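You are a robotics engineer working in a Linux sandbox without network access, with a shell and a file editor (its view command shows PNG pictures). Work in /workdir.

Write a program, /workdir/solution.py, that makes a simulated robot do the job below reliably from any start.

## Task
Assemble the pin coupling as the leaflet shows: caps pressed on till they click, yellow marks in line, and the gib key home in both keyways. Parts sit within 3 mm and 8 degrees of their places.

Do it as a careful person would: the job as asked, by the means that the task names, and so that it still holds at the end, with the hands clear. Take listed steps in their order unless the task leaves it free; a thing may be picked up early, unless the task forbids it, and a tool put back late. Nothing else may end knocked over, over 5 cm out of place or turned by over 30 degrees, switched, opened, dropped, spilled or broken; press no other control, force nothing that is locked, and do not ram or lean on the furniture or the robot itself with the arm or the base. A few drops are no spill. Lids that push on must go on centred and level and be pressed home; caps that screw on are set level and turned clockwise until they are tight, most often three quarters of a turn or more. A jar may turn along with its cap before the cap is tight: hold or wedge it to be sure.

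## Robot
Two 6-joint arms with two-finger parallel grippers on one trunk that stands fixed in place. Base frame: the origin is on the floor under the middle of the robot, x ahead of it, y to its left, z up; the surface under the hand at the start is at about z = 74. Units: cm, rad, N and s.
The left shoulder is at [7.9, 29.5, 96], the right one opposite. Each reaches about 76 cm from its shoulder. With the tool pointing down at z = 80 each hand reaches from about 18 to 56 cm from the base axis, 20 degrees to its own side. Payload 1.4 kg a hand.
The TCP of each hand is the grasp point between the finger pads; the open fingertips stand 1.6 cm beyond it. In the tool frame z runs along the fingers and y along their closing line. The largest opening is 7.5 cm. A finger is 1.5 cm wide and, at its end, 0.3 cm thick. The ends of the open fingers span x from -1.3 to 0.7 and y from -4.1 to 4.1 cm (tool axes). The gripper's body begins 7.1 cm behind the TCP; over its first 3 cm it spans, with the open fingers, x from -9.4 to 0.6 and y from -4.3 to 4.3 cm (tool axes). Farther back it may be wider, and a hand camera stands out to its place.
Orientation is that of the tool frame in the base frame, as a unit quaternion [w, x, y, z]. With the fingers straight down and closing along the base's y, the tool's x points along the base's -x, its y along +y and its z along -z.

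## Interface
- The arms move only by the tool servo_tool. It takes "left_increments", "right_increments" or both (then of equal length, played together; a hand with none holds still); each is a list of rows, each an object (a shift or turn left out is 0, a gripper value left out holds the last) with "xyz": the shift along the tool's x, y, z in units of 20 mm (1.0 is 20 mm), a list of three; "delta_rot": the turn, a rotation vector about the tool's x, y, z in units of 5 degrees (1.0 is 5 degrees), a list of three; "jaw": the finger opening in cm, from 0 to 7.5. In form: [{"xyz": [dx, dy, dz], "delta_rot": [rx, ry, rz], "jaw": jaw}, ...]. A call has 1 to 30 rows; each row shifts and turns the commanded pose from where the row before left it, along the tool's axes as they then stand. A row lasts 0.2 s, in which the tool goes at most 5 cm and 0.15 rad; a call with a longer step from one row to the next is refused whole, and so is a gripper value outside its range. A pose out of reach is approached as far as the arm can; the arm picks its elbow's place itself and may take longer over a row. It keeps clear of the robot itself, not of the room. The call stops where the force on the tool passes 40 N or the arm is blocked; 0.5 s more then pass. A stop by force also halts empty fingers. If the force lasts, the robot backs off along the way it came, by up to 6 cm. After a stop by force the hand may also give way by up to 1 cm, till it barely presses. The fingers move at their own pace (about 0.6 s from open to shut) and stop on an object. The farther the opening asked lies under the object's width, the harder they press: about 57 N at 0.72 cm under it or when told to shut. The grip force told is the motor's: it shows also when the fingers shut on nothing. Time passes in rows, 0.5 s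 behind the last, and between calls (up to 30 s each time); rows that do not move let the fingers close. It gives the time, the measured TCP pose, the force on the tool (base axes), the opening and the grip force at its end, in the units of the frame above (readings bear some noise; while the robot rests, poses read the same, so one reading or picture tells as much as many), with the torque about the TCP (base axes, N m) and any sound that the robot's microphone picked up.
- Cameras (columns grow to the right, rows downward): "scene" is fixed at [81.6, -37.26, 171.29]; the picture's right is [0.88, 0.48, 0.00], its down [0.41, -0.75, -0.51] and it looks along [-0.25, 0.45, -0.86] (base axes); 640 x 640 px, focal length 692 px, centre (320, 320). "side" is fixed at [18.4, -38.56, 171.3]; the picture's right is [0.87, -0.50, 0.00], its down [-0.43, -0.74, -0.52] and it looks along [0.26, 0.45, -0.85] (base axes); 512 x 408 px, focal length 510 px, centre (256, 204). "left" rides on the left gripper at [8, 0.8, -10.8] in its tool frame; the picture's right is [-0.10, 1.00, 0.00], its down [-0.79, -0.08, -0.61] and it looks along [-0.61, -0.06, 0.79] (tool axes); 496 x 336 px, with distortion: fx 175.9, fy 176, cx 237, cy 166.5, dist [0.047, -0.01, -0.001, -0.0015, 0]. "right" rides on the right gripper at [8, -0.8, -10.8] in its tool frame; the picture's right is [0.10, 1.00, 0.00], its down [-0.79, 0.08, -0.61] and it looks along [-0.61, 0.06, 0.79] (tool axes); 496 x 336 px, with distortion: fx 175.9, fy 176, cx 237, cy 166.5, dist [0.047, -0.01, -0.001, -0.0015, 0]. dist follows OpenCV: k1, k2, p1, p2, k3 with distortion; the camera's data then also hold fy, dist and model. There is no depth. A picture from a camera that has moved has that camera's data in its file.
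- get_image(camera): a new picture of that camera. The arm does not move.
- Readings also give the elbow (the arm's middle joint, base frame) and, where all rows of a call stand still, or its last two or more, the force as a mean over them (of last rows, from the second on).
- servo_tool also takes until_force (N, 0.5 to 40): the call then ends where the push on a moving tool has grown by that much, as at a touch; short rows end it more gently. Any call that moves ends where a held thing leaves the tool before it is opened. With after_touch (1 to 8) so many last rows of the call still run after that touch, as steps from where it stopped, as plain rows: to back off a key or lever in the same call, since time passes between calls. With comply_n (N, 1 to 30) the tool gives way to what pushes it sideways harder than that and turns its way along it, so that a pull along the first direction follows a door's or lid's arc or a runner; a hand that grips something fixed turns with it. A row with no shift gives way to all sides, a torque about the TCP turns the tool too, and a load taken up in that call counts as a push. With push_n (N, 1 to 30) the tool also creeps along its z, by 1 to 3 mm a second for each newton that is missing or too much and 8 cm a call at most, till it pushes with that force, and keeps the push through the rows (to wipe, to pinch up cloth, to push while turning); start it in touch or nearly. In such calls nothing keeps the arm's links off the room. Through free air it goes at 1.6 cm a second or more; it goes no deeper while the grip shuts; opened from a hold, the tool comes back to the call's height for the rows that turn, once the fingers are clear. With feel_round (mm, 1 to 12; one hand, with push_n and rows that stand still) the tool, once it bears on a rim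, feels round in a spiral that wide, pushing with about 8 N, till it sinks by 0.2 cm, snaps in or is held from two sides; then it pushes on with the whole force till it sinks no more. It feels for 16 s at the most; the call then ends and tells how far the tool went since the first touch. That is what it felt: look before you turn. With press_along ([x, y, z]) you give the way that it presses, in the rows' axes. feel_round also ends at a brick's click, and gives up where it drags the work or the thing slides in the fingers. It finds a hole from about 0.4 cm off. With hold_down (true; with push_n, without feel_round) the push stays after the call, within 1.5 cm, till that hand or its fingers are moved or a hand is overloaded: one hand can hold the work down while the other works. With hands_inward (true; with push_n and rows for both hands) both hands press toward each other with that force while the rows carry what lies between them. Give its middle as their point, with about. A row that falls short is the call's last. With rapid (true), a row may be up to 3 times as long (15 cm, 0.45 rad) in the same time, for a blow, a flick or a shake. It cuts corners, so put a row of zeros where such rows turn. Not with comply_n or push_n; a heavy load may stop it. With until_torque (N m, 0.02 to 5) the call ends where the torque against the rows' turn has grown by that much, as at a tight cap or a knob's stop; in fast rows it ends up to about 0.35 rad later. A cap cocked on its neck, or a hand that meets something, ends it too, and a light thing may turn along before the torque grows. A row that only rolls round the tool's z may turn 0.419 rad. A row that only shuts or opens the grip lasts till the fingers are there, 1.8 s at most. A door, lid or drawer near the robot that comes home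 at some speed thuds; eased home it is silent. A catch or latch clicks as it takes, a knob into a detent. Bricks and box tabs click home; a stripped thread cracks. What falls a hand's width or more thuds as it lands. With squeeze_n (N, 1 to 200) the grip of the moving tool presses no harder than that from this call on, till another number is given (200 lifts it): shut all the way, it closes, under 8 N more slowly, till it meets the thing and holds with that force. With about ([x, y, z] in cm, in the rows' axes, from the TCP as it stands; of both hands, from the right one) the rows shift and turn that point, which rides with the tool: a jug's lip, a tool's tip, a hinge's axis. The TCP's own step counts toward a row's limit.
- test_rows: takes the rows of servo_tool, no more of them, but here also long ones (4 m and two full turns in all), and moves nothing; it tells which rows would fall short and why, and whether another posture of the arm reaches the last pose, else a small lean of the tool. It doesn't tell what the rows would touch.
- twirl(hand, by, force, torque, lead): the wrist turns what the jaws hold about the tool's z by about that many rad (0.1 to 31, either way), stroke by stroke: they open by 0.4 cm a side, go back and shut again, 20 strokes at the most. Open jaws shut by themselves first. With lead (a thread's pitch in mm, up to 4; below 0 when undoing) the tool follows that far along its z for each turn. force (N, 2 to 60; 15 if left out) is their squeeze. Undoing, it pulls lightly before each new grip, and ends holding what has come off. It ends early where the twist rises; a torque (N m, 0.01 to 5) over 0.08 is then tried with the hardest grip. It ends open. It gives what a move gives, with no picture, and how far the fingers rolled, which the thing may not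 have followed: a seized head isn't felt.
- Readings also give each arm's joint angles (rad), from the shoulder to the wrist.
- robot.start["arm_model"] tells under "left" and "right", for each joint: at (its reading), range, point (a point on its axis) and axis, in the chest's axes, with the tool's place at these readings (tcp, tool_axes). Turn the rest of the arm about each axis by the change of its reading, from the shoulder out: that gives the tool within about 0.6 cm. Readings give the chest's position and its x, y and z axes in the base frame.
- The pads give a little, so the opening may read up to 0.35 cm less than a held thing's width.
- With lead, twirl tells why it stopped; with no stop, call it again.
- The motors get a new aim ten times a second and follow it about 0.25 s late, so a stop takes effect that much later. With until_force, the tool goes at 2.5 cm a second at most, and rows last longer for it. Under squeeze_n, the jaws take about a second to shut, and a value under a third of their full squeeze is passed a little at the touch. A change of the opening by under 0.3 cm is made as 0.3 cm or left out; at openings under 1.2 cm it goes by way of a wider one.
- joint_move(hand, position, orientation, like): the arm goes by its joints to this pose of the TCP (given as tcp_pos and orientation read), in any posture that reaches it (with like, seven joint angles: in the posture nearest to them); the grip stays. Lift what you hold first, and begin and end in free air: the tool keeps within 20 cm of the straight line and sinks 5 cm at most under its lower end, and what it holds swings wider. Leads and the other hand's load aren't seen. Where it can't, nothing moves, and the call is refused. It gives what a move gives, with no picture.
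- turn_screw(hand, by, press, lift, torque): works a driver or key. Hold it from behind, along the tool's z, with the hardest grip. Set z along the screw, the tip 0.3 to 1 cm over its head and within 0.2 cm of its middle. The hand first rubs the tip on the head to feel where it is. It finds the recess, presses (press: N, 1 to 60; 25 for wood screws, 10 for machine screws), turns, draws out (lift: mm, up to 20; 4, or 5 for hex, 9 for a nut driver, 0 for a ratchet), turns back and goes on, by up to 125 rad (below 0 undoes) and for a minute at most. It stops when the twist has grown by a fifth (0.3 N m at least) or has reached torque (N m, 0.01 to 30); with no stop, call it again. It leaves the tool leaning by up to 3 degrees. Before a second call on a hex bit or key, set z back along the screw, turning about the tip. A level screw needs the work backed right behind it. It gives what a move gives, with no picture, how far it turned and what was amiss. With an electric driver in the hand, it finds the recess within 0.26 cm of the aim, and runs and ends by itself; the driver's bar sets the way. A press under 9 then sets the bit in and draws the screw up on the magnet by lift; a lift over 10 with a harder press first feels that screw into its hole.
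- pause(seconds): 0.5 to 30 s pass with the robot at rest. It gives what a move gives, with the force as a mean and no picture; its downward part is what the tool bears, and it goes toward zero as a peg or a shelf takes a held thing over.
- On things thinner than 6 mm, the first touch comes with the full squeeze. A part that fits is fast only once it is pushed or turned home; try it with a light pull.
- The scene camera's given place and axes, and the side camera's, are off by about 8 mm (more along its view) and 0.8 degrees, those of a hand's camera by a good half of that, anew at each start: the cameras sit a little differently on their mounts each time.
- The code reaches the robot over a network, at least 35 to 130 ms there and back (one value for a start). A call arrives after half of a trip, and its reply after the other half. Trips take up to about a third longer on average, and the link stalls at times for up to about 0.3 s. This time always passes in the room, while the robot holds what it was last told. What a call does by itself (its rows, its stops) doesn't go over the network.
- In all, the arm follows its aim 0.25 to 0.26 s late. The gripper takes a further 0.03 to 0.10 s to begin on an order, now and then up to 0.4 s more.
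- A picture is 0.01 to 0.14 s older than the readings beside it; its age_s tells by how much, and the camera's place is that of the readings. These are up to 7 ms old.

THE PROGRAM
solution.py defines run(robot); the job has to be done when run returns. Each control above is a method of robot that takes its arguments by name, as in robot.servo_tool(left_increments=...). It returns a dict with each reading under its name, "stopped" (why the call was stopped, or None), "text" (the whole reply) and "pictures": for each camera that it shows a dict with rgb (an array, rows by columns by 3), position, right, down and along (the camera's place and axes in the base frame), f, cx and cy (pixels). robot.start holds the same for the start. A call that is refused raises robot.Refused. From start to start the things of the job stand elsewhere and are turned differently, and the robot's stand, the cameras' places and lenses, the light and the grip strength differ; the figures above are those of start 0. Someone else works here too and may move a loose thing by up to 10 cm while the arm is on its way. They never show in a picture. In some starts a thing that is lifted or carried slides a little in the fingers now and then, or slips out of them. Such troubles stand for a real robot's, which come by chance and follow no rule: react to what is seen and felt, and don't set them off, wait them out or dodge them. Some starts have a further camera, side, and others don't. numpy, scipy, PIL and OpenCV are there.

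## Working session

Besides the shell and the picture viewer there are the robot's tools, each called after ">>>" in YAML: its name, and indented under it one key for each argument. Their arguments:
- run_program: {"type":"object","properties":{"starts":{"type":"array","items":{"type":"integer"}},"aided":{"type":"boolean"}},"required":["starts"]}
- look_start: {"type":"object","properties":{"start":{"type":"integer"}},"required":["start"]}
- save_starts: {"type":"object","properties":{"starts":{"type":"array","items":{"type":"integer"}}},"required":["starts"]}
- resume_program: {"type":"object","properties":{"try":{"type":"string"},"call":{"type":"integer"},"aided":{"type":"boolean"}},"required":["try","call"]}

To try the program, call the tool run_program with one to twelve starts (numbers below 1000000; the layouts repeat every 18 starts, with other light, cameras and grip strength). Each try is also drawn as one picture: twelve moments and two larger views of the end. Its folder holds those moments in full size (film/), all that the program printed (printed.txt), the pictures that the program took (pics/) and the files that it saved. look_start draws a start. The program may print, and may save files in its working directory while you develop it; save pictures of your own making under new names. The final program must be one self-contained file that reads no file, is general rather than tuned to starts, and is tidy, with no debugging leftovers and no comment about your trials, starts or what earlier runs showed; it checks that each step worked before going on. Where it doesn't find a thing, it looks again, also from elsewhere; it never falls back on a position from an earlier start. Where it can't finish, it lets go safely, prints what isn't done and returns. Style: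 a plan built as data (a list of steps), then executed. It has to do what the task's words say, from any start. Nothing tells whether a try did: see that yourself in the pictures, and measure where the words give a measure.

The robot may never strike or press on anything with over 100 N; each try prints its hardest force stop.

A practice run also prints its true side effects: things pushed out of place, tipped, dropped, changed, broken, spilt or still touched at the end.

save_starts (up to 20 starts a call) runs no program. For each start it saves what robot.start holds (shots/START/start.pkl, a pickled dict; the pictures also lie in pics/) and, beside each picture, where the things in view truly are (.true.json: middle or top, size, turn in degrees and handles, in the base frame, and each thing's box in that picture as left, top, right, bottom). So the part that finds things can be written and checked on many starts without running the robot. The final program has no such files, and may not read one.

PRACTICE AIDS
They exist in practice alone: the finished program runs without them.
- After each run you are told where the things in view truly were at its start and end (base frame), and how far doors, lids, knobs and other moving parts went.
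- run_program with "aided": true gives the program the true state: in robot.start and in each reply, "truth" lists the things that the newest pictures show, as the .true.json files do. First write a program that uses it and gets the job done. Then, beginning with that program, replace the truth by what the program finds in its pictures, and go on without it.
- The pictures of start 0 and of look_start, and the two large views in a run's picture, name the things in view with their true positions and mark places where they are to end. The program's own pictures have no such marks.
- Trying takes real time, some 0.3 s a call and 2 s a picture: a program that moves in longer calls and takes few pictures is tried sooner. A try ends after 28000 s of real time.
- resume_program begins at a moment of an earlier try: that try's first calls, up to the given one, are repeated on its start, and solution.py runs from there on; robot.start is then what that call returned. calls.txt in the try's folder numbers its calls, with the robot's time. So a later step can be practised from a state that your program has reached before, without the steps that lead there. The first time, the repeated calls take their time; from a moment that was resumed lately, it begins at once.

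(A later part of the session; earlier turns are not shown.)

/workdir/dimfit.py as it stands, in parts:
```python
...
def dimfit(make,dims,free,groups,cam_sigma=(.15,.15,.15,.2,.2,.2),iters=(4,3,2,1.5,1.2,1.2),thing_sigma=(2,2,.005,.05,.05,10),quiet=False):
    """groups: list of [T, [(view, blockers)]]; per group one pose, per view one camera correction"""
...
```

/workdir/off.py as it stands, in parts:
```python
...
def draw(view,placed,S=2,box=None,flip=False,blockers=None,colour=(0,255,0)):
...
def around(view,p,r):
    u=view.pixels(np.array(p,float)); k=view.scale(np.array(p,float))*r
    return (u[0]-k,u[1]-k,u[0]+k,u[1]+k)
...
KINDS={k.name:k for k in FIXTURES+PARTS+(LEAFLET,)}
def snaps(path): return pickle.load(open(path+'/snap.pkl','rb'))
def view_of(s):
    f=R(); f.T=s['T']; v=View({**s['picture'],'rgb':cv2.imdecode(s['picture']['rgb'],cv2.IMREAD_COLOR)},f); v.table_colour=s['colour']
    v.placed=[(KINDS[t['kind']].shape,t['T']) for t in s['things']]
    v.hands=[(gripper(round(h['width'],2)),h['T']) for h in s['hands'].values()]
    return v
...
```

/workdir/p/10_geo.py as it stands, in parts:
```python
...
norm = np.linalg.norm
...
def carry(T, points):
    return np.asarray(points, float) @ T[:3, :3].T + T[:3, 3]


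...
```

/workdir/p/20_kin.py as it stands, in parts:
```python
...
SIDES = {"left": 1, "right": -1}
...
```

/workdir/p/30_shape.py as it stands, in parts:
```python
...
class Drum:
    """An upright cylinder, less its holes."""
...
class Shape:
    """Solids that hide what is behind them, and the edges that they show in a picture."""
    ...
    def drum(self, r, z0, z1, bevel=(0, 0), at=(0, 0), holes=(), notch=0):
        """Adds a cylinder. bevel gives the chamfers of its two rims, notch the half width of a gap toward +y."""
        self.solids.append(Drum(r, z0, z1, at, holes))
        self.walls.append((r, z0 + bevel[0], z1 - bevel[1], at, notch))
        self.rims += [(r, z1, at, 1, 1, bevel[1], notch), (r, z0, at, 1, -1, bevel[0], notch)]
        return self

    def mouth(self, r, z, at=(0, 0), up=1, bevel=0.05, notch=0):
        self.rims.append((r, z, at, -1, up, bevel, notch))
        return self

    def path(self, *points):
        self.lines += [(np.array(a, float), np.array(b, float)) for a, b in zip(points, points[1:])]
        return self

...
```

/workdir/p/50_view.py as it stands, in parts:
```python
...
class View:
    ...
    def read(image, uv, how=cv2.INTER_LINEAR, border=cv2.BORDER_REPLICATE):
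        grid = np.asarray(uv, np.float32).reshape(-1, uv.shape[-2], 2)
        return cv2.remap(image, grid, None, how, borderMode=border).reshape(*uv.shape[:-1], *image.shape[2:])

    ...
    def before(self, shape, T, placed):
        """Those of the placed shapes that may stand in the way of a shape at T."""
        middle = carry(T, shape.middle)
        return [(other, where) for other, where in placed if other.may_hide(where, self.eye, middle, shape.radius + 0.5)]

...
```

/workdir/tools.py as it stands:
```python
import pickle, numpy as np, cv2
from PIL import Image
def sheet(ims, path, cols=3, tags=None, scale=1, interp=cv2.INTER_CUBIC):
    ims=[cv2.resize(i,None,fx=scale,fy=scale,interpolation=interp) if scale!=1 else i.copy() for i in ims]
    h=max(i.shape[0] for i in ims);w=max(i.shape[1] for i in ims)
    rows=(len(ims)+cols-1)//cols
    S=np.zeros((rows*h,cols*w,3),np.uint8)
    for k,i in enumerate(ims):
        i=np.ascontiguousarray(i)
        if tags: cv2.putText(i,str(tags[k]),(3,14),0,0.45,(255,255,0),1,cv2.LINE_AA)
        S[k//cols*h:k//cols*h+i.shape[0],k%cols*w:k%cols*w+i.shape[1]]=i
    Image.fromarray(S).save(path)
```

```bash
cd /workdir; cat p/88_work.py p/90_plan.py dev/log.py dev/goon.py dev/rec.py; cat build.py
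```

```text
# ---------------------------------------------------------------- taking parts and putting them in

TOUCH_FORCE = 10.0
LINED_UP = 0.05       # how far beside its seat a part may stand before it is pushed in
HOME = 0.3            # and how far over it when it is in


def centred(kind, grip):
    """A part's pose in the tool frame once the pads have squared and centred it."""
    R = turn(np.cross(grip[:3, 2], unit(grip[:3, 2] * (1, 0, 1)))) @ grip[:3, :3]
    if kind is KEY:
        R = turn(np.cross(R[:, 0], np.sign(R[1, 0]) * Y)) @ R
    return pose(carry(grip, kind.pinch) * (1, 0, 1) - R @ kind.pinch, R)


class Worker:
    def __init__(self, robot):
        self.scene = Scene(robot)
        self.motion = Motion(robot, self.scene)
        self.lookout = Lookout(self.scene, self.motion)

    # ---- taking

    def confirm(self, hand, thing):
        """Looks at a part that the hand has come to, and at what stands round it."""
        scene = self.scene
        near = [other for other in scene.near(thing.middle, 9) if other.state == "loose"]
        view = scene.look(hand.name, thing, *near)
        search = Search(scene, [view])
        if not thing.turn_known:
            search.find_turn(thing)
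        if thing not in view.seen or search.worth(thing)[0] < GOOD_MERIT:
            scene.forget(thing)
            self.lookout.look_again(view)
            raise Trouble(f"the {thing.kind.name} isn't where it was")
        return view

    def pick(self, thing, stance):
        hand, kind, motion = stance.hand, thing.kind, self.motion
        height = clearing(kind, thing.depth)
        motion.travel(hand, hover_of(hand, stance.tool(thing.T), height), jaw=max(stance.opening, kind.width + 2))
        known = thing.turn_known
        self.confirm(hand, thing)
        if not known:
            return
        motion.line(hand, hover_of(hand, stance.tool(thing.T), height - 0.8), jaw=stance.opening)
        self.confirm(hand, thing)
        motion.line(hand, shifted(stance.tool(thing.T), 0.3 * Z), step=0.6, until_force=TOUCH_FORCE + 5)
        for _ in range(3):
            self.scene.look(hand.name, thing)
            if norm((hand.T - stance.tool(thing.T))[:3, 3]) < 0.13:
                break
            motion.line(hand, stance.tool(thing.T))
        motion.jaw(hand, 0, squeeze_n=kind.squeeze)
        if not hand.grips(kind):
            motion.jaw(hand, stance.opening)
            motion.line(hand, hover_of(hand, hand.T, height))
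            self.scene.forget(thing)
            raise Trouble(f"the fingers missed the {kind.name}")
        thing.rebase(stance.variant)
        spin = deg(math.sqrt(thing.doubt(hand)[5, 5])) if kind is not KEY else 0.5
        grip = centred(kind, inv(hand.T) @ thing.T)
        thing.reset(grip, spread_of(0.02, 0.02, 0.02, 0.3, 0.3, spin + 0.5), hand)
        hand.held, thing.state = thing, "held"
        hand.allow_slip(0.08, 1.5)
        motion.line(hand, shifted(hand.T, (thing.depth + 0.4) * Z), step=0.6)
        motion.line(hand, raised(hand, hand.T, hand.T[2, 3] + 2))
        self.scene.look(hand.name, thing)

    # ---- putting in

    def observe(self, hand, seat, thing):
        """Looks at a part and its seat with both hands' cameras."""
        if hand.held:
            hand.allow_slip(0.015, 0.3)
        wanted = [seat.parent] * bool(seat.parent) + [thing]
        watchers = [hand, self.motion.other(hand)] if seat.depth else [hand]
        return [self.scene.look(watcher.name, *wanted) for watcher in watchers]

    def offset(self, thing, seat):
        """Where a part's foot stands in its seat's frame."""
        return carry(inv(seat.T), thing.T[:3, 3])

    def line_up(self, hand, seat, tool):
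        """Comes down to just over the seat, looking after each step."""
        for height in (1.0, 0.6, 0.45, 0.35, 0.3, 0.3) if seat.depth else (0.8,):
            self.motion.line(hand, tool(seat.depth + height))
            self.observe(hand, seat, hand.held)
            if height < 1 and norm(self.offset(hand.held, seat)[:2]) < LINED_UP:
                break

    def push_in(self, hand, seat, tool, force):
        """Pushes the part down, and feels round if it stands on a rim. Returns whether it is in."""
        thing = hand.held
        self.motion.line(hand, tool(-0.1 - force / 20), step=0.25, until_force=force)
        hand.allow_slip(0.05, 1)
        self.observe(hand, seat, thing)
        if self.offset(thing, seat)[2] > HOME and seat.depth:
            self.motion.press(hand, force, feel_round=3)
            hand.allow_slip(0.05, 1)
            self.observe(hand, seat, thing)
        return self.offset(thing, seat)[2] < HOME or not seat.depth

    def put(self, hand, seat, force):
        thing, motion = hand.held, self.motion
        stances = (Planner(self.scene, thing, daring).put(hand, thing.local, seat) for daring in (0, 0.1, 0.2))
        stance = next(filter(None, stances), None)
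        if not stance:
            raise Trouble(f"no room to put the {thing.kind.name} in")

        def tool(height):
            return seat.T @ pose(height * Z) @ stance.variant @ inv(thing.local)

        motion.travel(hand, hover_of(hand, tool(0), clearing(thing.kind, seat.depth)))
        if seat.depth:
            self.lookout.watch(hand, tool(seat.depth))
        self.observe(hand, seat, thing)
        for _ in range(3):
            self.line_up(hand, seat, tool)
            if self.push_in(hand, seat, tool, force):
                return self.let_go(hand, seat, stance)
            motion.line(hand, shifted(hand.T, (seat.depth + 1 - self.offset(thing, seat)[2]) * Z), step=0.6)
        raise Trouble(f"the {thing.kind.name} doesn't go in")

    def let_go(self, hand, seat, stance):
        """Opens the fingers, lifts them clear and looks whether the part has stayed."""
        thing, motion = hand.held, self.motion
        spin = azimuth((inv(seat.T) @ thing.T)[:3, 0])
        hand.held, thing.state, thing.depth = None, "loose", seat.depth
        motion.jaw(hand, stance.opening)
        wobble, shift = thing.kind.wobble, 0.03 if seat.depth else 0.3
        thing.reset(seat.local @ pose(R=turn(spin * Z)), spread_of(shift, shift, 0.08, wobble, wobble, 2), seat.parent)
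        if seat.parent and seat.parent.kind is PIN:
            seat.parent.loosen(spread_of(0.01, 0.01, 0, PIN.wobble, PIN.wobble, 0))
        motion.line(hand, shifted(hand.T, 1.0 * Z), step=0.5)
        motion.line(hand, hover_of(hand, hand.T, clearing(thing.kind, seat.depth) - 1), step=0.8)
        views = self.observe(hand, seat, thing)
        return Search(self.scene, views).worth(thing)

    def set_down(self, hand):
        """Stands the held part where there is room for it."""
        planner = Planner(self.scene, hand.held)
        for rest in planner.rests():
            if planner.put(hand, hand.held.local, rest):
                return self.put(hand, rest, TOUCH_FORCE)
        raise Trouble(f"no place for the {hand.held.kind.name}")

    # ---- whole steps

    def choose(self, kind, seat):
        """The loose part of a kind that is easiest to bring to a seat, and its route."""
        parts = [thing for thing in self.scene.all(kind) if thing.state == "loose"]
        parts.sort(key=lambda thing: (thing.merit < FAIR_MERIT, not is_upright(thing.T), norm(thing.middle - seat.T[:3, 3])))
        for daring in (0, 0.1):
            for thing in parts:
                route = Planner(self.scene, thing, daring).route(seat)
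                if route:
                    return thing, route
        return None, None

    def fit_part(self, kind, seat, force):
        """Brings a part of a kind into a seat and returns it."""
        searches = 0
        for _ in range(6):
            thing, route = self.choose(kind, seat)
            if not thing:
                if searches == 2:
                    break
                self.lookout.survey(swing=(0.0, 0.5)[searches])
                searches += 1
                continue
            _, stance, to = route
            try:
                self.pick(thing, stance)
                if stance.hand.held:
                    self.put(stance.hand, to, force if to is seat else TOUCH_FORCE)
                    if to is seat:
                        thing.state = "seated"
                        return thing
            except Trouble as trouble:
                print(trouble)
                if stance.hand.held:
                    self.set_down(stance.hand)
        raise Trouble(f"no {kind.name} could be put in")


# ---------------------------------------------------------------- the plan

@dataclass
class Step:
    name: str
    kind: Kind
    on: str          # the step whose part carries it
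    at: tuple        # its place in that part's frame
    depth: float     # how far it goes in
    force: float = TOUCH_FORCE


def build_plan(base):
    """The leaflet's steps. Of four like places the ones farthest from the robot come first."""
    places = list(enumerate(sorted(PIN_PLACES, key=lambda at: -carry(base.T, (*at, 0))[0]), 1))
    return [Step("centring piece", CENTRING, "lower half", (0, 0, FLANGE_TOP - 0.6), 0.6),
            *[Step(f"pin {i}", PIN, "lower half", (*at, FLANGE_TOP - 1.2), 1.2) for i, at in places],
            *[Step(f"washer {i}", WASHER, f"pin {i}", (0, 0, 1.8), 2.7) for i, _ in places],
            *[Step(f"buffer {i}", BUFFER, f"pin {i}", (0, 0, 2.2), 2.3) for i, _ in places],
            *[Step(f"cap {i}", CAP, f"pin {i}", (0, 0, 3.8), 0.7, 25) for i, _ in places],
            Step("upper half", UPPER, "lower half", (0, 0, FLANGE_TOP + 1.0), 2.4),
            Step("shaft", SHAFT, "upper half", (0, 0, 0.6), 2.8),
            Step("gib key", KEY, "upper half", (0, 1.0, HUB_TOP - 2.5), 2.5)]


def work(robot):
    worker = Worker(robot)
    worker.lookout.first_look()
    worker.lookout.survey()
    base = worker.scene.all(BASE)[0]
    done = {"lower half": base}
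    for step in build_plan(base):
        done[step.name] = worker.fit_part(step.kind, Seat(done[step.on], pose(step.at), step.depth), step.force)
        print("done:", step.name)
    for hand in worker.scene.hands.values():
        worker.motion.park(hand)


def run(robot):
    work(robot)
LOG = open("log.txt", "a") if "OFFLINE" not in globals() else sys.stdout
DEV = {}
def log(*a):
    r = DEV["robot"]
    print(f"[{r.n} {r.clock:.0f}s]", *a, file=LOG, flush=True)
def _wrap(cls, name, before=None, after=None):
    f = getattr(cls, name)
    def g(self, *a, **k):
        if before: before(self, *a, **k)
        r = f(self, *a, **k)
        if after: after(self, r, *a, **k)
        return r
    setattr(cls, name, g)
def _sig(t, o): return np.sqrt(np.diag(t.doubt(o)))[:3] * 10
_wrap(Worker, "pick", before=lambda s, t, st: log("PICK", t.kind.name, t.T[:3, 3], st.hand.name, "tilt", round(deg(tilt_of(st.tool(t.T)))), "head", round(deg(azimuth(st.tool(t.T)[:3, 1])) - 90), "open", round(st.opening, 2), "cost", round(st.cost, 1)),
      after=lambda s, r, t, st: log(" picked w", st.hand.width, "F", st.hand.squeeze, "grip err mm/deg", twist_of(inv(st.grip) @ t.local) * ([10] * 3 + [57.3] * 3) if st.hand.held else None))
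_wrap(Worker, "put", before=lambda s, h, seat, *a: log("PUT", h.held.kind.name, seat.T[:3, 3], seat.depth), after=lambda s, r, *a: log(" put ->", np.array(r)))
_wrap(Worker, "confirm", after=lambda s, v, h, t: log("  confirm", t.T[:3, 3], "rate", round(v.seen[t].rate, 2), "sur", round(v.seen[t].surprise, 1), "sig", _sig(t, h)))
def _obs(s, views, h, seat, t):
    o = inv(seat.T) @ t.T
    log("  obs off", seat.T[:3, :3] @ o[:3, 3] * 10, "lean", round(deg(angle_between(o[:3, 2], Z)), 1), ("yaw %.1f" % deg(azimuth(o[:3, 0]))) * t.kind.keyed, "sig", _sig(t, seat.parent),
        " | ".join(" ".join(f"{x.kind.name[:3]}:{f.rate:.2f}/{f.surprise:.0f}" for x, f in v.seen.items() if x in (t, seat.parent) or x.kind is BASE) for v in views))
_wrap(Worker, "observe", after=_obs)
def _call(s, _, h, rows, **k):
    r = s.reply
    extra = [l for l in r["text"].split("\n") if not l.split(":")[0].strip() in r and l.strip() and "joints allow" not in l]
    new = {k: v for k, v in r.items() if k not in DEV["robot"].start and k != "stopped" and "allow" not in k}
    if r["stopped"] or extra or new: log("   STOP", str(r["stopped"])[:260].replace("the force on the tool changed by as much as was asked; the commanded pose now lies on the row's line, as far along as the tool got", "force"), "F", h.force, [e[:200] for e in extra[:4] if e != r["stopped"]], new)
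_wrap(Motion, "call", after=_call)
_wrap(Lookout, "watch", after=lambda s, r, h, T: log("  watch from", s.motion.other(h).camera.T[:3, 3] - T[:3, 3], "tilt", round(deg(tilt_of(T))), "head", round(deg(azimuth(T[:3, 1])) - 90)))
def _things(s, r, *a, **k): log("SEARCHED", [(t.kind.name[:6], t.T[:2, 3].round().astype(int).tolist(), round(float(t.merit), 1)) for t in s.scene.things if t.state != "seated"])
_wrap(Lookout, "search", after=_things)
_wrap(Lookout, "look_again", after=_things)
_wrap(Scene, "forget", before=lambda s, t: log("   forget", t.kind.name, t.T[:3, 3]))
_wrap(Scene, "has_slipped", after=lambda s, r, v, h: r and log("   SLIP", h.held.kind.name))
_init = Trouble.__init__
Trouble.__init__ = lambda s, *a: (_init(s, *a), log("   TROUBLE", *a))[0]
_plan = build_plan
build_plan = lambda base: _plan(base)[:STEPS] if "STEPS" in globals() else _plan(base)
_run = run
def run(robot):
    DEV["robot"] = robot = Recorder(robot) if "OFFLINE" not in globals() else robot
    try:
        _run(robot)
    except Exception as e:
        if type(e).__name__ == "End": raise
        log(traceback.format_exc()); print("EXC", repr(e))
def work(robot):
    worker = Worker(robot)
    worker.lookout.first_look()
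    worker.lookout.survey()
    base = worker.scene.all(BASE)[0]
    done = {"lower half": base}; failed = []
    for step in build_plan(base):
        try:
            log("STEP", step.name)
            if step.on not in done or (step.kind.name in failed): continue
            done[step.name] = worker.fit_part(step.kind, Seat(done[step.on], pose(step.at), step.depth), step.force)
        except Exception as e:
            if type(e).__name__ == "End": raise
            log("FAILED", step.name, traceback.format_exc() if not isinstance(e, Trouble) else e); failed.append(step.kind.name)
            for h in worker.scene.hands.values():
                if h.held:
                    worker.scene.forget(h.held); h.held = None; worker.motion.jaw(h, 5)
    print("failed:", failed)
    for hand in worker.scene.hands.values():
        worker.motion.park(hand)
import pickle, time, traceback, sys
np.set_printoptions(precision=2, suppress=True, linewidth=200)
class Recorder:
    def __init__(s, robot):
        s.robot, s.Refused, s.start, s.f = robot, robot.Refused, robot.start, open("rec.pkl", "wb")
        s.n, s.clock = 0, 0
        s.put("start", {}, robot.start)
    def put(s, name, kw, r):
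        r = dict(r)
        s.clock = r.get("clock", s.clock)
        if r.get("pictures"):
            r["pictures"] = {c: {**p, "rgb": cv2.imencode(".png", p["rgb"], [cv2.IMWRITE_PNG_COMPRESSION, 1])[1]} for c, p in r["pictures"].items()}
        pickle.dump((name, kw, r), s.f); s.f.flush()
    def __getattr__(s, name):
        def call(**kw):
            s.n += 1
            try:
                r = getattr(s.robot, name)(**kw)
            except s.Refused as e:
                s.put(name, kw, {"refused": str(e)}); raise
            s.put(name, kw, r)
            return r
        return call
import sys,glob
def source(dev=()):
    s=''.join(open(f).read() for f in sorted(glob.glob('/workdir/p/*.py')))
    return s+''.join('\n\n'+open(f'/workdir/dev/{d}.py').read() for d in dev)
if __name__=='__main__':
    s=source(sys.argv[1:]); compile(s,'solution.py','exec'); open('/workdir/solution.py','w').write(s); print(s.count('\n'),'lines')
```

View /workdir/start0/pics/000_scene.png

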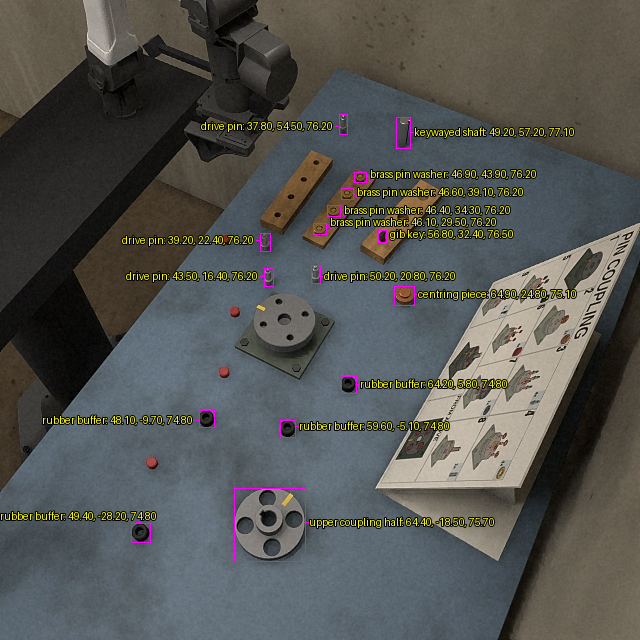

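```bash
cd /workdir; cat t15.py dimfit.py t26.py t25.py rp.py lg.py off.py; ls runs runs/010_start41 runs/010_start41/film
```

```text
exec(open('/workdir/off.py').read()); exec(open('/workdir/dimfit.py').read())
import glob
SN={p:snaps(p) for p in sorted(glob.glob('runs/008_*'))}
def groups_of(kind,states,far=19,most=6):
    G=[]
    for p,ss in SN.items():
        by={}
        for s in ss:
            for t in s['things']:
                if t['kind']==kind and t['state'] in states and t['wanted'] and s['camera'] in SIDES and norm(t['T'][:3,3]-s['T'][:3,3])<far and t['fit']:
                    v=view_of(s); sh=KINDS[kind].shape; bl=v.before(sh,t['T'],[x for x in v.placed+v.hands if not np.allclose(x[1],t['T'])])
                    key=(t['id'],round(t['T'][2,3]/2)) if t['state']!='held' else (t['id'],s['n']//2)
                    by.setdefault(key,[t['T'],[]])[1].append((v,bl))
        G+=list(by.values())[:most]
    return G
def mk(d):
    shape=Shape().drum(d['r0'],0,d['z1'],(d['b0'],0)).drum(.8,d['z1'],d['z2'],(.03,.04))
    return shape.drum(d['r1'],d['z2'],d['z3'],(0,d['b1'])).drum(d['r2'],d['z3'],4.5,(0,d['b2']))
d0=dict(r0=.5,z1=1.3,z2=1.75,z3=3.8,r1=.5,r2=.35,b0=.1,b1=.1,b2=.1)
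if __name__=='__main__':
  G=[g for g in groups_of('pin',['loose']) if g[0][2,3]<75]
  d,out=dimfit(mk,d0,list(d0),G,thing_sigma=(1,1,.1,.3,.3,10))
  G=groups_of('pin',['held'],40)
  d,out2=dimfit(mk,d0,list(d0),G,thing_sigma=(1,1,1,3,3,10))
  ims=[]
  for v,T,bl in out[::3][:6]+out2[::3][:6]:
    ims+=[draw(v,[(mk(d),T)],380,around(v,carry(T,(0,0,2.2)),2.8),True,bl),draw(v,[],380,around(v,carry(T,(0,0,2.2)),2.8),True)]
  sheet(ims[:20],'v/a.png',5)
from scipy.spatial import cKDTree
def dimfit(make,dims,free,groups,cam_sigma=(.15,.15,.15,.2,.2,.2),iters=(4,3,2,1.5,1.2,1.2),thing_sigma=(2,2,.005,.05,.05,10),quiet=False):
    """groups: list of [T, [(view, blockers)]]; per group one pose, per view one camera correction"""
    dims=dict(dims); nf=len(free); nv=sum(len(g[1]) for g in groups); N=nf+6*len(groups)+6*nv
    cs=np.linalg.inv(spread_of(*cam_sigma)); ts=np.linalg.inv(spread_of(*thing_sigma))
    T0=[g[0].copy() for g in groups]; C=[np.zeros(6) for _ in range(nv)]; Tt=[np.zeros(6) for g in groups]
    for R in iters:
      for rep in range(2):
        sh=make(dims); pert=[make({**dims,k:dims[k]+1e-4}) for k in free]
        H=np.zeros((N,N)); g=np.zeros(N); iv=0; ss=0; n=0
        for ig,(T,vs) in enumerate(groups):
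            a=nf+6*ig; H[a:a+6,a:a+6]+=ts; g[a:a+6]-=ts@Tt[ig]
            for v,bl in vs:
                b=nf+6*len(groups)+6*iv; H[b:b+6,b:b+6]+=cs; g[b:b+6]-=cs@C[iv]
                Tw=T0[ig]@twist(Tt[ig]); Tv=v.frame.T@twist(C[iv])@inv(v.frame.T)@Tw
                l=v.outline(sh,Tv,bl); iv+=1
                if len(l.uv)<8: continue
                off,con=v.nearest_edges(l,R); J=np.zeros((len(off),N))
                F=np.einsum('nk,nkj->nj',l.normals,v.flow(Tv,l.points)); J[:,a:a+6]=F; J[:,b:b+6]=F@adjoint(inv(Tv)@v.frame.T)
                step=max(1.5/v.scale(Tv[:3,3]),.06)
                for j,ps in enumerate(pert):
                    P2=ps.edges(carry(inv(Tv),v.eye),step)[0]; dd,ii=cKDTree(P2).query(l.points); P2=np.where((dd<1e-3)[:,None],P2[ii],l.points)
                    J[:,j]=((v.pixels(carry(Tv,P2))-l.uv)*l.normals).sum(1)/1e-4
                w=l.weights*np.minimum(con/10,1)**2/(1+(off/(.4*R))**2); ss+=(w*off**2).sum(); n+=w.sum()
                w=w*2/math.sqrt(len(w))/EDGE_NOISE**2
                H+=J.T@(J*w[:,None]); g+=J.T@(w*off)
        H[:nf,:nf]+=4*np.eye(nf); d=np.linalg.solve(H,g)
        for j,k in enumerate(free): dims[k]+=d[j]
        for i in range(len(groups)): Tt[i]+=d[nf+6*i:][:6]
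        for i in range(nv): C[i]+=d[nf+6*len(groups)+6*i:][:6]
    sd=np.sqrt(np.diag(np.linalg.inv(H)))
    if not quiet: print(' '.join(f'{k}={dims[k]:.3f}({sd[j]:.3f})' for j,k in enumerate(free)),'rms',round(math.sqrt(ss/n),3),'views',nv)
    out=[];iv=0
    for ig,(T,vs) in enumerate(groups):
        Tw=T0[ig]@twist(Tt[ig]); groups[ig][0]=Tw
        for v,bl in vs: out.append((v,v.frame.T@twist(C[iv])@inv(v.frame.T)@Tw,bl)); iv+=1
    return dims,out
exec(open('/workdir/off.py').read())
run,kind,r=sys.argv[1],sys.argv[2],float(sys.argv[3]); N=int(sys.argv[4]); lo,hi=(map(int,sys.argv[5:7]) if len(sys.argv)>6 else (0,1e9))
ss=[(s,t) for s in snaps('runs/'+run) if lo<=s['n']<=hi and s['camera'] in SIDES for t in [t for t in s['things'] if t['kind']==kind and t['wanted']][:1]]
ss=[ss[i] for i in np.unique(np.linspace(0,len(ss)-1,N).astype(int))]
ims=[];tags=[]
for s,t in ss:
    for o in (False,True): ims.append(crop(s,carry(t['T'],KINDS[kind].shape.middle),r,200,outline=o)); tags.append(f"{s['n']} {s['camera'][0]} {t['fit'] and round(t['fit'][1],2)}"*(not o))
sheet(ims,'v/a.png',8,tags)
exec(open('/workdir/off.py').read())
NAMES['red retaining cap']=CAP
def errors(path):
    ss=snaps(path); out=[]
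    b=[t for t in ss[-1]['things'] if t['kind']=='lower half'][0]['T']
    cs=[np.array(t['centre']) for s in ss for t in s['truth'] or [] if t['name'] in('centring piece','upper coupling half') and 79.6<t['centre'][2]<82 and norm(np.array(t['centre'])[:2]-b[:2,3])<2.5]
    B=pose(np.r_[np.median(cs,0)[:2].round(),74],turn(math.pi*Z))
    for s in ss:
        b=[t for t in s['things'] if t['kind']=='lower half'][0]['T']; M=B@inv(b)
        for t in s['things']:
            if t['state']=='held':
                k=KINDS[t['kind']]; p=carry(M@t['T'],k.shape.middle)
                c=[x for x in s['truth'] or [] if NAMES.get(x['name']) is k]
                if c:
                    x=min(c,key=lambda x:norm(p-x['centre']))
                    if norm(p-x['centre'])<2.5: out.append((s,t,x,(p-x['centre'])*10,norm(p-carry(B,(0,0,6))),M))
    return out
if __name__=='__main__':
    a,b=map(int,sys.argv[2:4])
    for s,t,x,e,d,M in errors(sys.argv[1]):
        if a<=s['n']<=b: print(s['n'],s['camera'][0],t['kind'],x['centre'],'tilt',x['tilt'],round(deg(angle_between(t['T'][:3,2],Z)),1),'yaw',x['yaw'],round(deg(azimuth((M@t['T'])[:3,1]))),'err',e.round(1),t['fit'] and round(t['fit'][1],2))
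"replay(path) -> namespace of that run's own program; ns['go']() plays it"
import sys,pickle,io
import numpy as np,cv2
class End(Exception): pass
class Replay:
    class Refused(Exception): pass
    def __init__(s,path,upto=10**9):
        s.f=open(path+'/rec.pkl','rb'); s.n=0; s.clock=0; s.upto=upto; s.start=s.next('start',{}); s.n=0
    def next(s,want,kw):
        try: name,k,r=pickle.load(s.f)
        except (EOFError,pickle.UnpicklingError): raise End()
        s.n+=1
        if s.n>s.upto: raise End()
        if name!=want or (name=='get_image' and k!=kw): print('DIVERGED at',s.n,name,k if name=='get_image' else '',want); raise End()
        if 'refused' in r: raise s.Refused(r['refused'])
        r=dict(r); s.clock=r.get('clock',s.clock); s.kw=k
        if r.get('pictures'): r['pictures']={c:{**p,'rgb':cv2.imdecode(p['rgb'],cv2.IMREAD_COLOR)} for c,p in r['pictures'].items()}
        s.last=r
        return r
    def __getattr__(s,name): return lambda **kw: s.next(name,kw)
def replay(path,upto=10**9,quiet=True,src=None):
    ns={'OFFLINE':True,'__name__':'sol'}
    import types; m=types.ModuleType('sol'); m.__dict__.update(ns); sys.modules['sol']=m; ns=m.__dict__
    exec(compile(src or open(path+'/solution.py').read(),path+'/solution.py','exec'),ns)
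    if quiet: ns['LOG']=io.StringIO(); ns['print']=lambda *a,**k:None
    rob=ns['ROBOT']=Replay(path,upto)
    def go():
        try: ns['run'](rob)
        except End: pass
    ns['go']=go
    return ns
def snapshots(path,upto=10**9):
    "what each look had: picture, camera pose, things, hands"
    ns=replay(path,upto); out=[]; look=ns['Scene'].look; rob=ns['ROBOT']
    def hook(S,camera,*wanted,**k):
        before={id(t):t.T.copy() for t in S.things}
        v=look(S,camera,*wanted,**k); p=dict(rob.last['pictures'][camera]); p['rgb']=cv2.imencode('.png',p['rgb'])[1]
        out.append(dict(n=rob.n,camera=camera,picture=p,T=v.frame.T.copy(),colour=v.table_colour,truth=rob.last.get('truth'),
            things=[dict(kind=t.kind.name,T=t.T.copy(),before=before.get(id(t)),state=t.state,wanted=t in wanted,id=id(t),doubt=t.doubt(v.frame),fit=(v.seen[t].seen,v.seen[t].rate,v.seen[t].surprise) if t in v.seen else None) for t in S.things],
            hands={n:dict(T=h.T.copy(),q=h.q.copy(),true_q=h.true_q.copy(),width=h.width,play=h.play.copy(),errors=h.errors.copy(),held=h.held and id(h.held),force=h.force) for n,h in S.hands.items()}))
        return v
    ns['Scene'].look=hook; ns['go']()
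    pickle.dump(out,open(path+'/snap.pkl','wb'))
if __name__=='__main__':
    for p in sys.argv[1:]: snapshots(p); print(p,'ok')
import sys,re
def lines(p):
    for l in open(p if p.endswith('.txt') else p+'/log.txt'):
        l=l.rstrip()
        l=re.sub(r"'(left|right)_mean force': \[[^]]*\],? ?|'stops so far': \d+,? ?|'stopped in row[^:]*: (\"[^\"]*\"|'[^']*'),? ?|; the commanded pose is now the measured one|np.float64| \[\] ","",l)
        if re.search(r"STOP None F \[[^]]*\] ?\{\}",l): continue
        l=re.sub(r" +"," ",l).replace("[ ","[").replace(" ]","]")
        yield l
if __name__=='__main__':
    a,b=(int(sys.argv[2]),int(sys.argv[3])) if len(sys.argv)>3 else (0,1e9); pat=sys.argv[4] if len(sys.argv)>4 else ''
    n=0;last=None
    for l in lines(sys.argv[1]):
        m=re.match(r"\[(\d+) ",l); n=int(m[1]) if m else n
        if a<=n<=b and re.search(pat,l): print(l[:230])
import sys,pickle,json,time
sys.path.insert(0,'/workdir')
from build import source
from tools import sheet
exec(compile(source(),'solution.py','exec'))
open('/workdir/v/solution.py','w').write(source())
np.set_printoptions(precision=2,suppress=True,linewidth=200)
def draw(view,placed,S=2,box=None,flip=False,blockers=None,colour=(0,255,0)):
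    im=(255*(view.rgb/255.)**0.7).astype(np.uint8)
    x0,y0,x1,y1=box or (0,0,*view.size)
    x0,y0=max(int(x0),0),max(int(y0),0)
    im=np.ascontiguousarray(im[y0:int(y1),x0:int(x1)])
    if S>20: S=S/max(im.shape[:2])
    im=cv2.resize(im,None,fx=S,fy=S,interpolation=cv2.INTER_CUBIC)
    for sh,T in placed:
        if not(sh.rims or sh.lines): continue
        l=view.outline(sh,T,view.before(sh,T,[x for x in (blockers or placed) if x[0] is not sh or not np.allclose(x[1],T)]),max(1.0,5/S))
        for u in l.uv: cv2.circle(im,tuple((((u-[x0,y0]+0.5)*S-0.5)*16).astype(int).tolist()),10,colour,-1,cv2.LINE_AA,4)
    return im[::-1,::-1] if flip else im
def around(view,p,r):
    u=view.pixels(np.array(p,float)); k=view.scale(np.array(p,float))*r
    return (u[0]-k,u[1]-k,u[0]+k,u[1]+k)
class R: pass
NAMES={'drive pin':PIN,'brass pin washer':WASHER,'rubber buffer':BUFFER,'keywayed shaft':SHAFT,'gib key':KEY,'centring piece':CENTRING,'upper coupling half':UPPER}
def truth_of(i):
    out=[]
    for c in ('scene','side','left','right'):
        try: T=json.load(open(f'/workdir/shots/{i}/pics/000_{c}.true.json'))['things']
        except FileNotFoundError: continue
        for t in T:
            if not any(o['name']==t['name'] and o['centre']==t['centre'] for o in out): out.append(t)
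    return out
def report(S,truth):
    txt=[];worst=0
    pairs=[(min(S.all(NAMES.get(t['name'],CAP)),key=lambda x:norm(x.middle-t['centre'])).middle,t['centre']) for t in truth if S.all(NAMES.get(t['name'],CAP))]
    pairs=np.array([p for p in pairs if norm(p[0]-p[1])<3]); M=np.eye(4)
    if len(pairs)>2:
        for _ in range(3):
            a,b=pairs[:,0,:2],pairs[:,1,:2]; w=1/(0.1+norm(carry(M,pairs[:,0])[:,:2]-b,axis=1)**2); ca,cb=w@a/w.sum(),w@b/w.sum()
            an=math.atan2(w@((a-ca)[:,0]*(b-cb)[:,1]-(a-ca)[:,1]*(b-cb)[:,0]),w@((a-ca)*(b-cb)).sum(1))
            M=pose(np.r_[cb,0])@pose(R=turn(an*Z))@pose(-np.r_[ca,0])
    truth=[{**t,'centre':carry(inv(M),t['centre']).round(2),'yaw':t['yaw']-deg(azimuth(M[:3,0]))} for t in truth]
    for t in truth:
        k=NAMES.get(t['name'],CAP); c=[x for x in S.all(k)]
        if not c: txt.append(f"no {k.name}"); continue
        x=min(c,key=lambda x:norm(x.middle-t['centre'])); d=norm(x.middle-t['centre']); tilt=deg(angle_between(x.T[:3,2],Z))
        if d>1.2: txt.append(f"miss {k.name} {t['centre']} tilt {t['tilt']}"); continue
        worst=max(worst,d)
        if abs(tilt-t['tilt'])>8 and not(k.two_way and abs(180-tilt-t['tilt'])<8): txt.append(f"tilt {k.name} {tilt:.0f} vs {t['tilt']}")
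        if k in(UPPER,KEY) or (k is SHAFT and x.turn_known):
            e=deg(wrap(azimuth(x.T[:3,1])-rad(t['yaw'])))
            if abs(e)>4: txt.append(f"yaw {k.name} {e:.0f}")
    lack={k.name:k.count-len(S.all(k)) for k in FIXTURES+PARTS+(LEAFLET,) if len(S.all(k))!=k.count}
    return f"worst {worst:.2f} lack {lack} {txt} low {[(t.kind.name,round(float(t.merit),2)) for t in S.things if t.merit<1.3]}"
def load(path):
    out=[]
    with open(path+'/rec.pkl','rb') as f:
        while True:
            try: name,kw,r=pickle.load(f)
            except (EOFError,pickle.UnpicklingError): return out
            out.append((name,kw,r))
def unpack(r):
    r=dict(r)
    if r.get('pictures'): r['pictures']={c:{**p,'rgb':cv2.imdecode(p['rgb'],cv2.IMREAD_COLOR)} for c,p in r['pictures'].items()}
    return r
class Fake:
    "kinematic stand-in: rows are followed exactly; pictures are the start's"
    class Refused(Exception): pass
    def __init__(s,start):
        s.start=start; s.r={k:v for k,v in start.items() if k!='pictures'}; s.T={}
        for n in SIDES:
            w,x,y,z=start[n+'_orientation']; s.T[n]=pose(start[n+'_tcp_pos'],Rotation.from_quat([x,y,z,w]).as_matrix())
    def get_image(s,camera): return {'pictures':{camera:s.start['pictures'][camera]}}
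    def servo_tool(s,**kw):
        for n in SIDES:
            for row in kw.get(n+'_increments',[]):
                d=np.r_[np.array(row.get('xyz',[0,0,0]))*2,np.radians(np.array(row.get('delta_rot',[0,0,0]))*5)]
                assert norm(d[:3])<5 and norm(d[3:])<.15,d
                s.T[n]=s.T[n]@twist(d); s.r['clock']+=.2
                if 'jaw' in row: s.r[n+'_grip_width']=row['jaw']
            x,y,z,w=Rotation.from_matrix(s.T[n][:3,:3]).as_quat(); s.r[n+'_orientation']=[w,x,y,z]; s.r[n+'_tcp_pos']=s.T[n][:3,3].tolist()
        s.r['clock']+=.5
        return dict(s.r)
KINDS={k.name:k for k in FIXTURES+PARTS+(LEAFLET,)}
def snaps(path): return pickle.load(open(path+'/snap.pkl','rb'))
def view_of(s):
    f=R(); f.T=s['T']; v=View({**s['picture'],'rgb':cv2.imdecode(s['picture']['rgb'],cv2.IMREAD_COLOR)},f); v.table_colour=s['colour']
    v.placed=[(KINDS[t['kind']].shape,t['T']) for t in s['things']]
    v.hands=[(gripper(round(h['width'],2)),h['T']) for h in s['hands'].values()]
    return v
def crop(s,p=None,r=3,S=320,outline=True):
    v=view_of(s)
    if p is None: p=[carry(t['T'],KINDS[t['kind']].shape.middle) for t in s['things'] if t['wanted']][-1]
    return draw(v,v.placed+v.hands if outline else [],S,around(v,p,r),flip=s['camera'] in SIDES)
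runs:
002_start1
003_start0
004_start0
005_start0
005_start13
005_start16
005_start6
006_start16
007_start19
007_start22
007_start23
007_start24
007_start26
007_start28
007_start30
007_start31
007_start33
008_start0
008_start13
008_start16
008_start17
008_start2
008_start9
009_start0
009_start2
009_start9
010_start13
010_start16
010_start17
010_start2
010_start36
010_start39
010_start41
010_start43
010_start47
010_start50
010_start51
010_start9

runs/010_start41:
calls.txt
film
film.png
log.txt
pics
printed.txt
rec.pkl
snap.pkl
solution.py

runs/010_start41/film:
00_0s.png
01_26s.png
02_58s.png
03_81s.png
04_105s.png
05_132s.png
06_180s.png
07_222s.png
08_282s.png
09_349s.png
10_423s.png
11_489s.png
```

```bash
cd /workdir; cat > t27.py <<'EOF'
exec(open('/workdir/off.py').read()); exec(open('/workdir/dimfit.py').read())
import glob,os
SN={p:snaps(p) for p in sorted(glob.glob('runs/010_*')) if os.path.exists(p+'/snap.pkl')}
def groups_of(kind,states,far=19,most=6,low=None):
    G=[]
    for p,ss in SN.items():
        by={}
        for s in ss:
            for t in s['things']:
                if t['kind']==kind and t['state'] in states and t['wanted'] and s['camera'] in SIDES and norm(t['T'][:3,3]-s['T'][:3,3])<far and t['fit'] and (low is None or (t['T'][2,3]<77)==low):
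                    v=view_of(s); sh=KINDS[kind].shape; bl=v.before(sh,t['T'],[x for x in v.placed+v.hands if not np.allclose(x[1],t['T'])])
                    key=(t['id'],round(t['T'][2,3]/2)) if t['state']!='held' else (t['id'],s['n']//2)
                    by.setdefault(key,[t['T'],[]])[1].append((v,bl))
        G+=list(by.values())[:most]
    return G
def show(out,mk,d,c,r,n=10):
    ims=[]
    for v,T,bl in [out[i] for i in np.linspace(0,len(out)-1,n).astype(int)]:
        ims+=[draw(v,[(mk(d),T)],300,around(v,carry(T,c),r),True,bl),draw(v,[],300,around(v,carry(T,c),r),True)]
    return ims
def mkring(d):
    shape = Shape().drum(d['r'], 0, d['h'], (d['b'], d['b']), holes=[Drum(d['ri'], -1, 3)])
    return shape.mouth(d['ri'], d['h'],bevel=d['bi']).mouth(d['ri'], 0, up=-1,bevel=d['bi'])
if __name__=='__main__':
  G=groups_of('buffer',['loose'],24,4,True)
  d0=dict(r=1.05,h=1.6,b=.08,ri=.53,bi=.05)
  d,out=dimfit(mkring,d0,['r','h','b','ri'],G,thing_sigma=(1,1,.02,.3,.3,10))
  ims=show(out,mkring,d,(0,0,.8),1.8,5)
  G=groups_of('washer',['loose'],24,4,True)
  d0=dict(r=1.05,h=.4,b=.04,ri=.53,bi=.05)
  d,out=dimfit(mkring,d0,['r','h','ri'],G,thing_sigma=(1,1,.05,.3,.3,10))
  ims+=show(out,mkring,d,(0,0,.2),1.8,5)
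  sheet(ims,'v/a.png',5)
EOF
time python3 t27.py; cat v/rp2.txt
```

```text
r=1.102(0.003) h=1.462(0.010) b=0.070(0.007) ri=0.506(0.004) rms 0.202 views 67
r=1.097(0.003) h=0.398(0.004) ri=0.533(0.002) rms 0.283 views 84
runs/010_start50 ok
real	0m17.293s
user	0m21.397s
sys	0m1.084s
```

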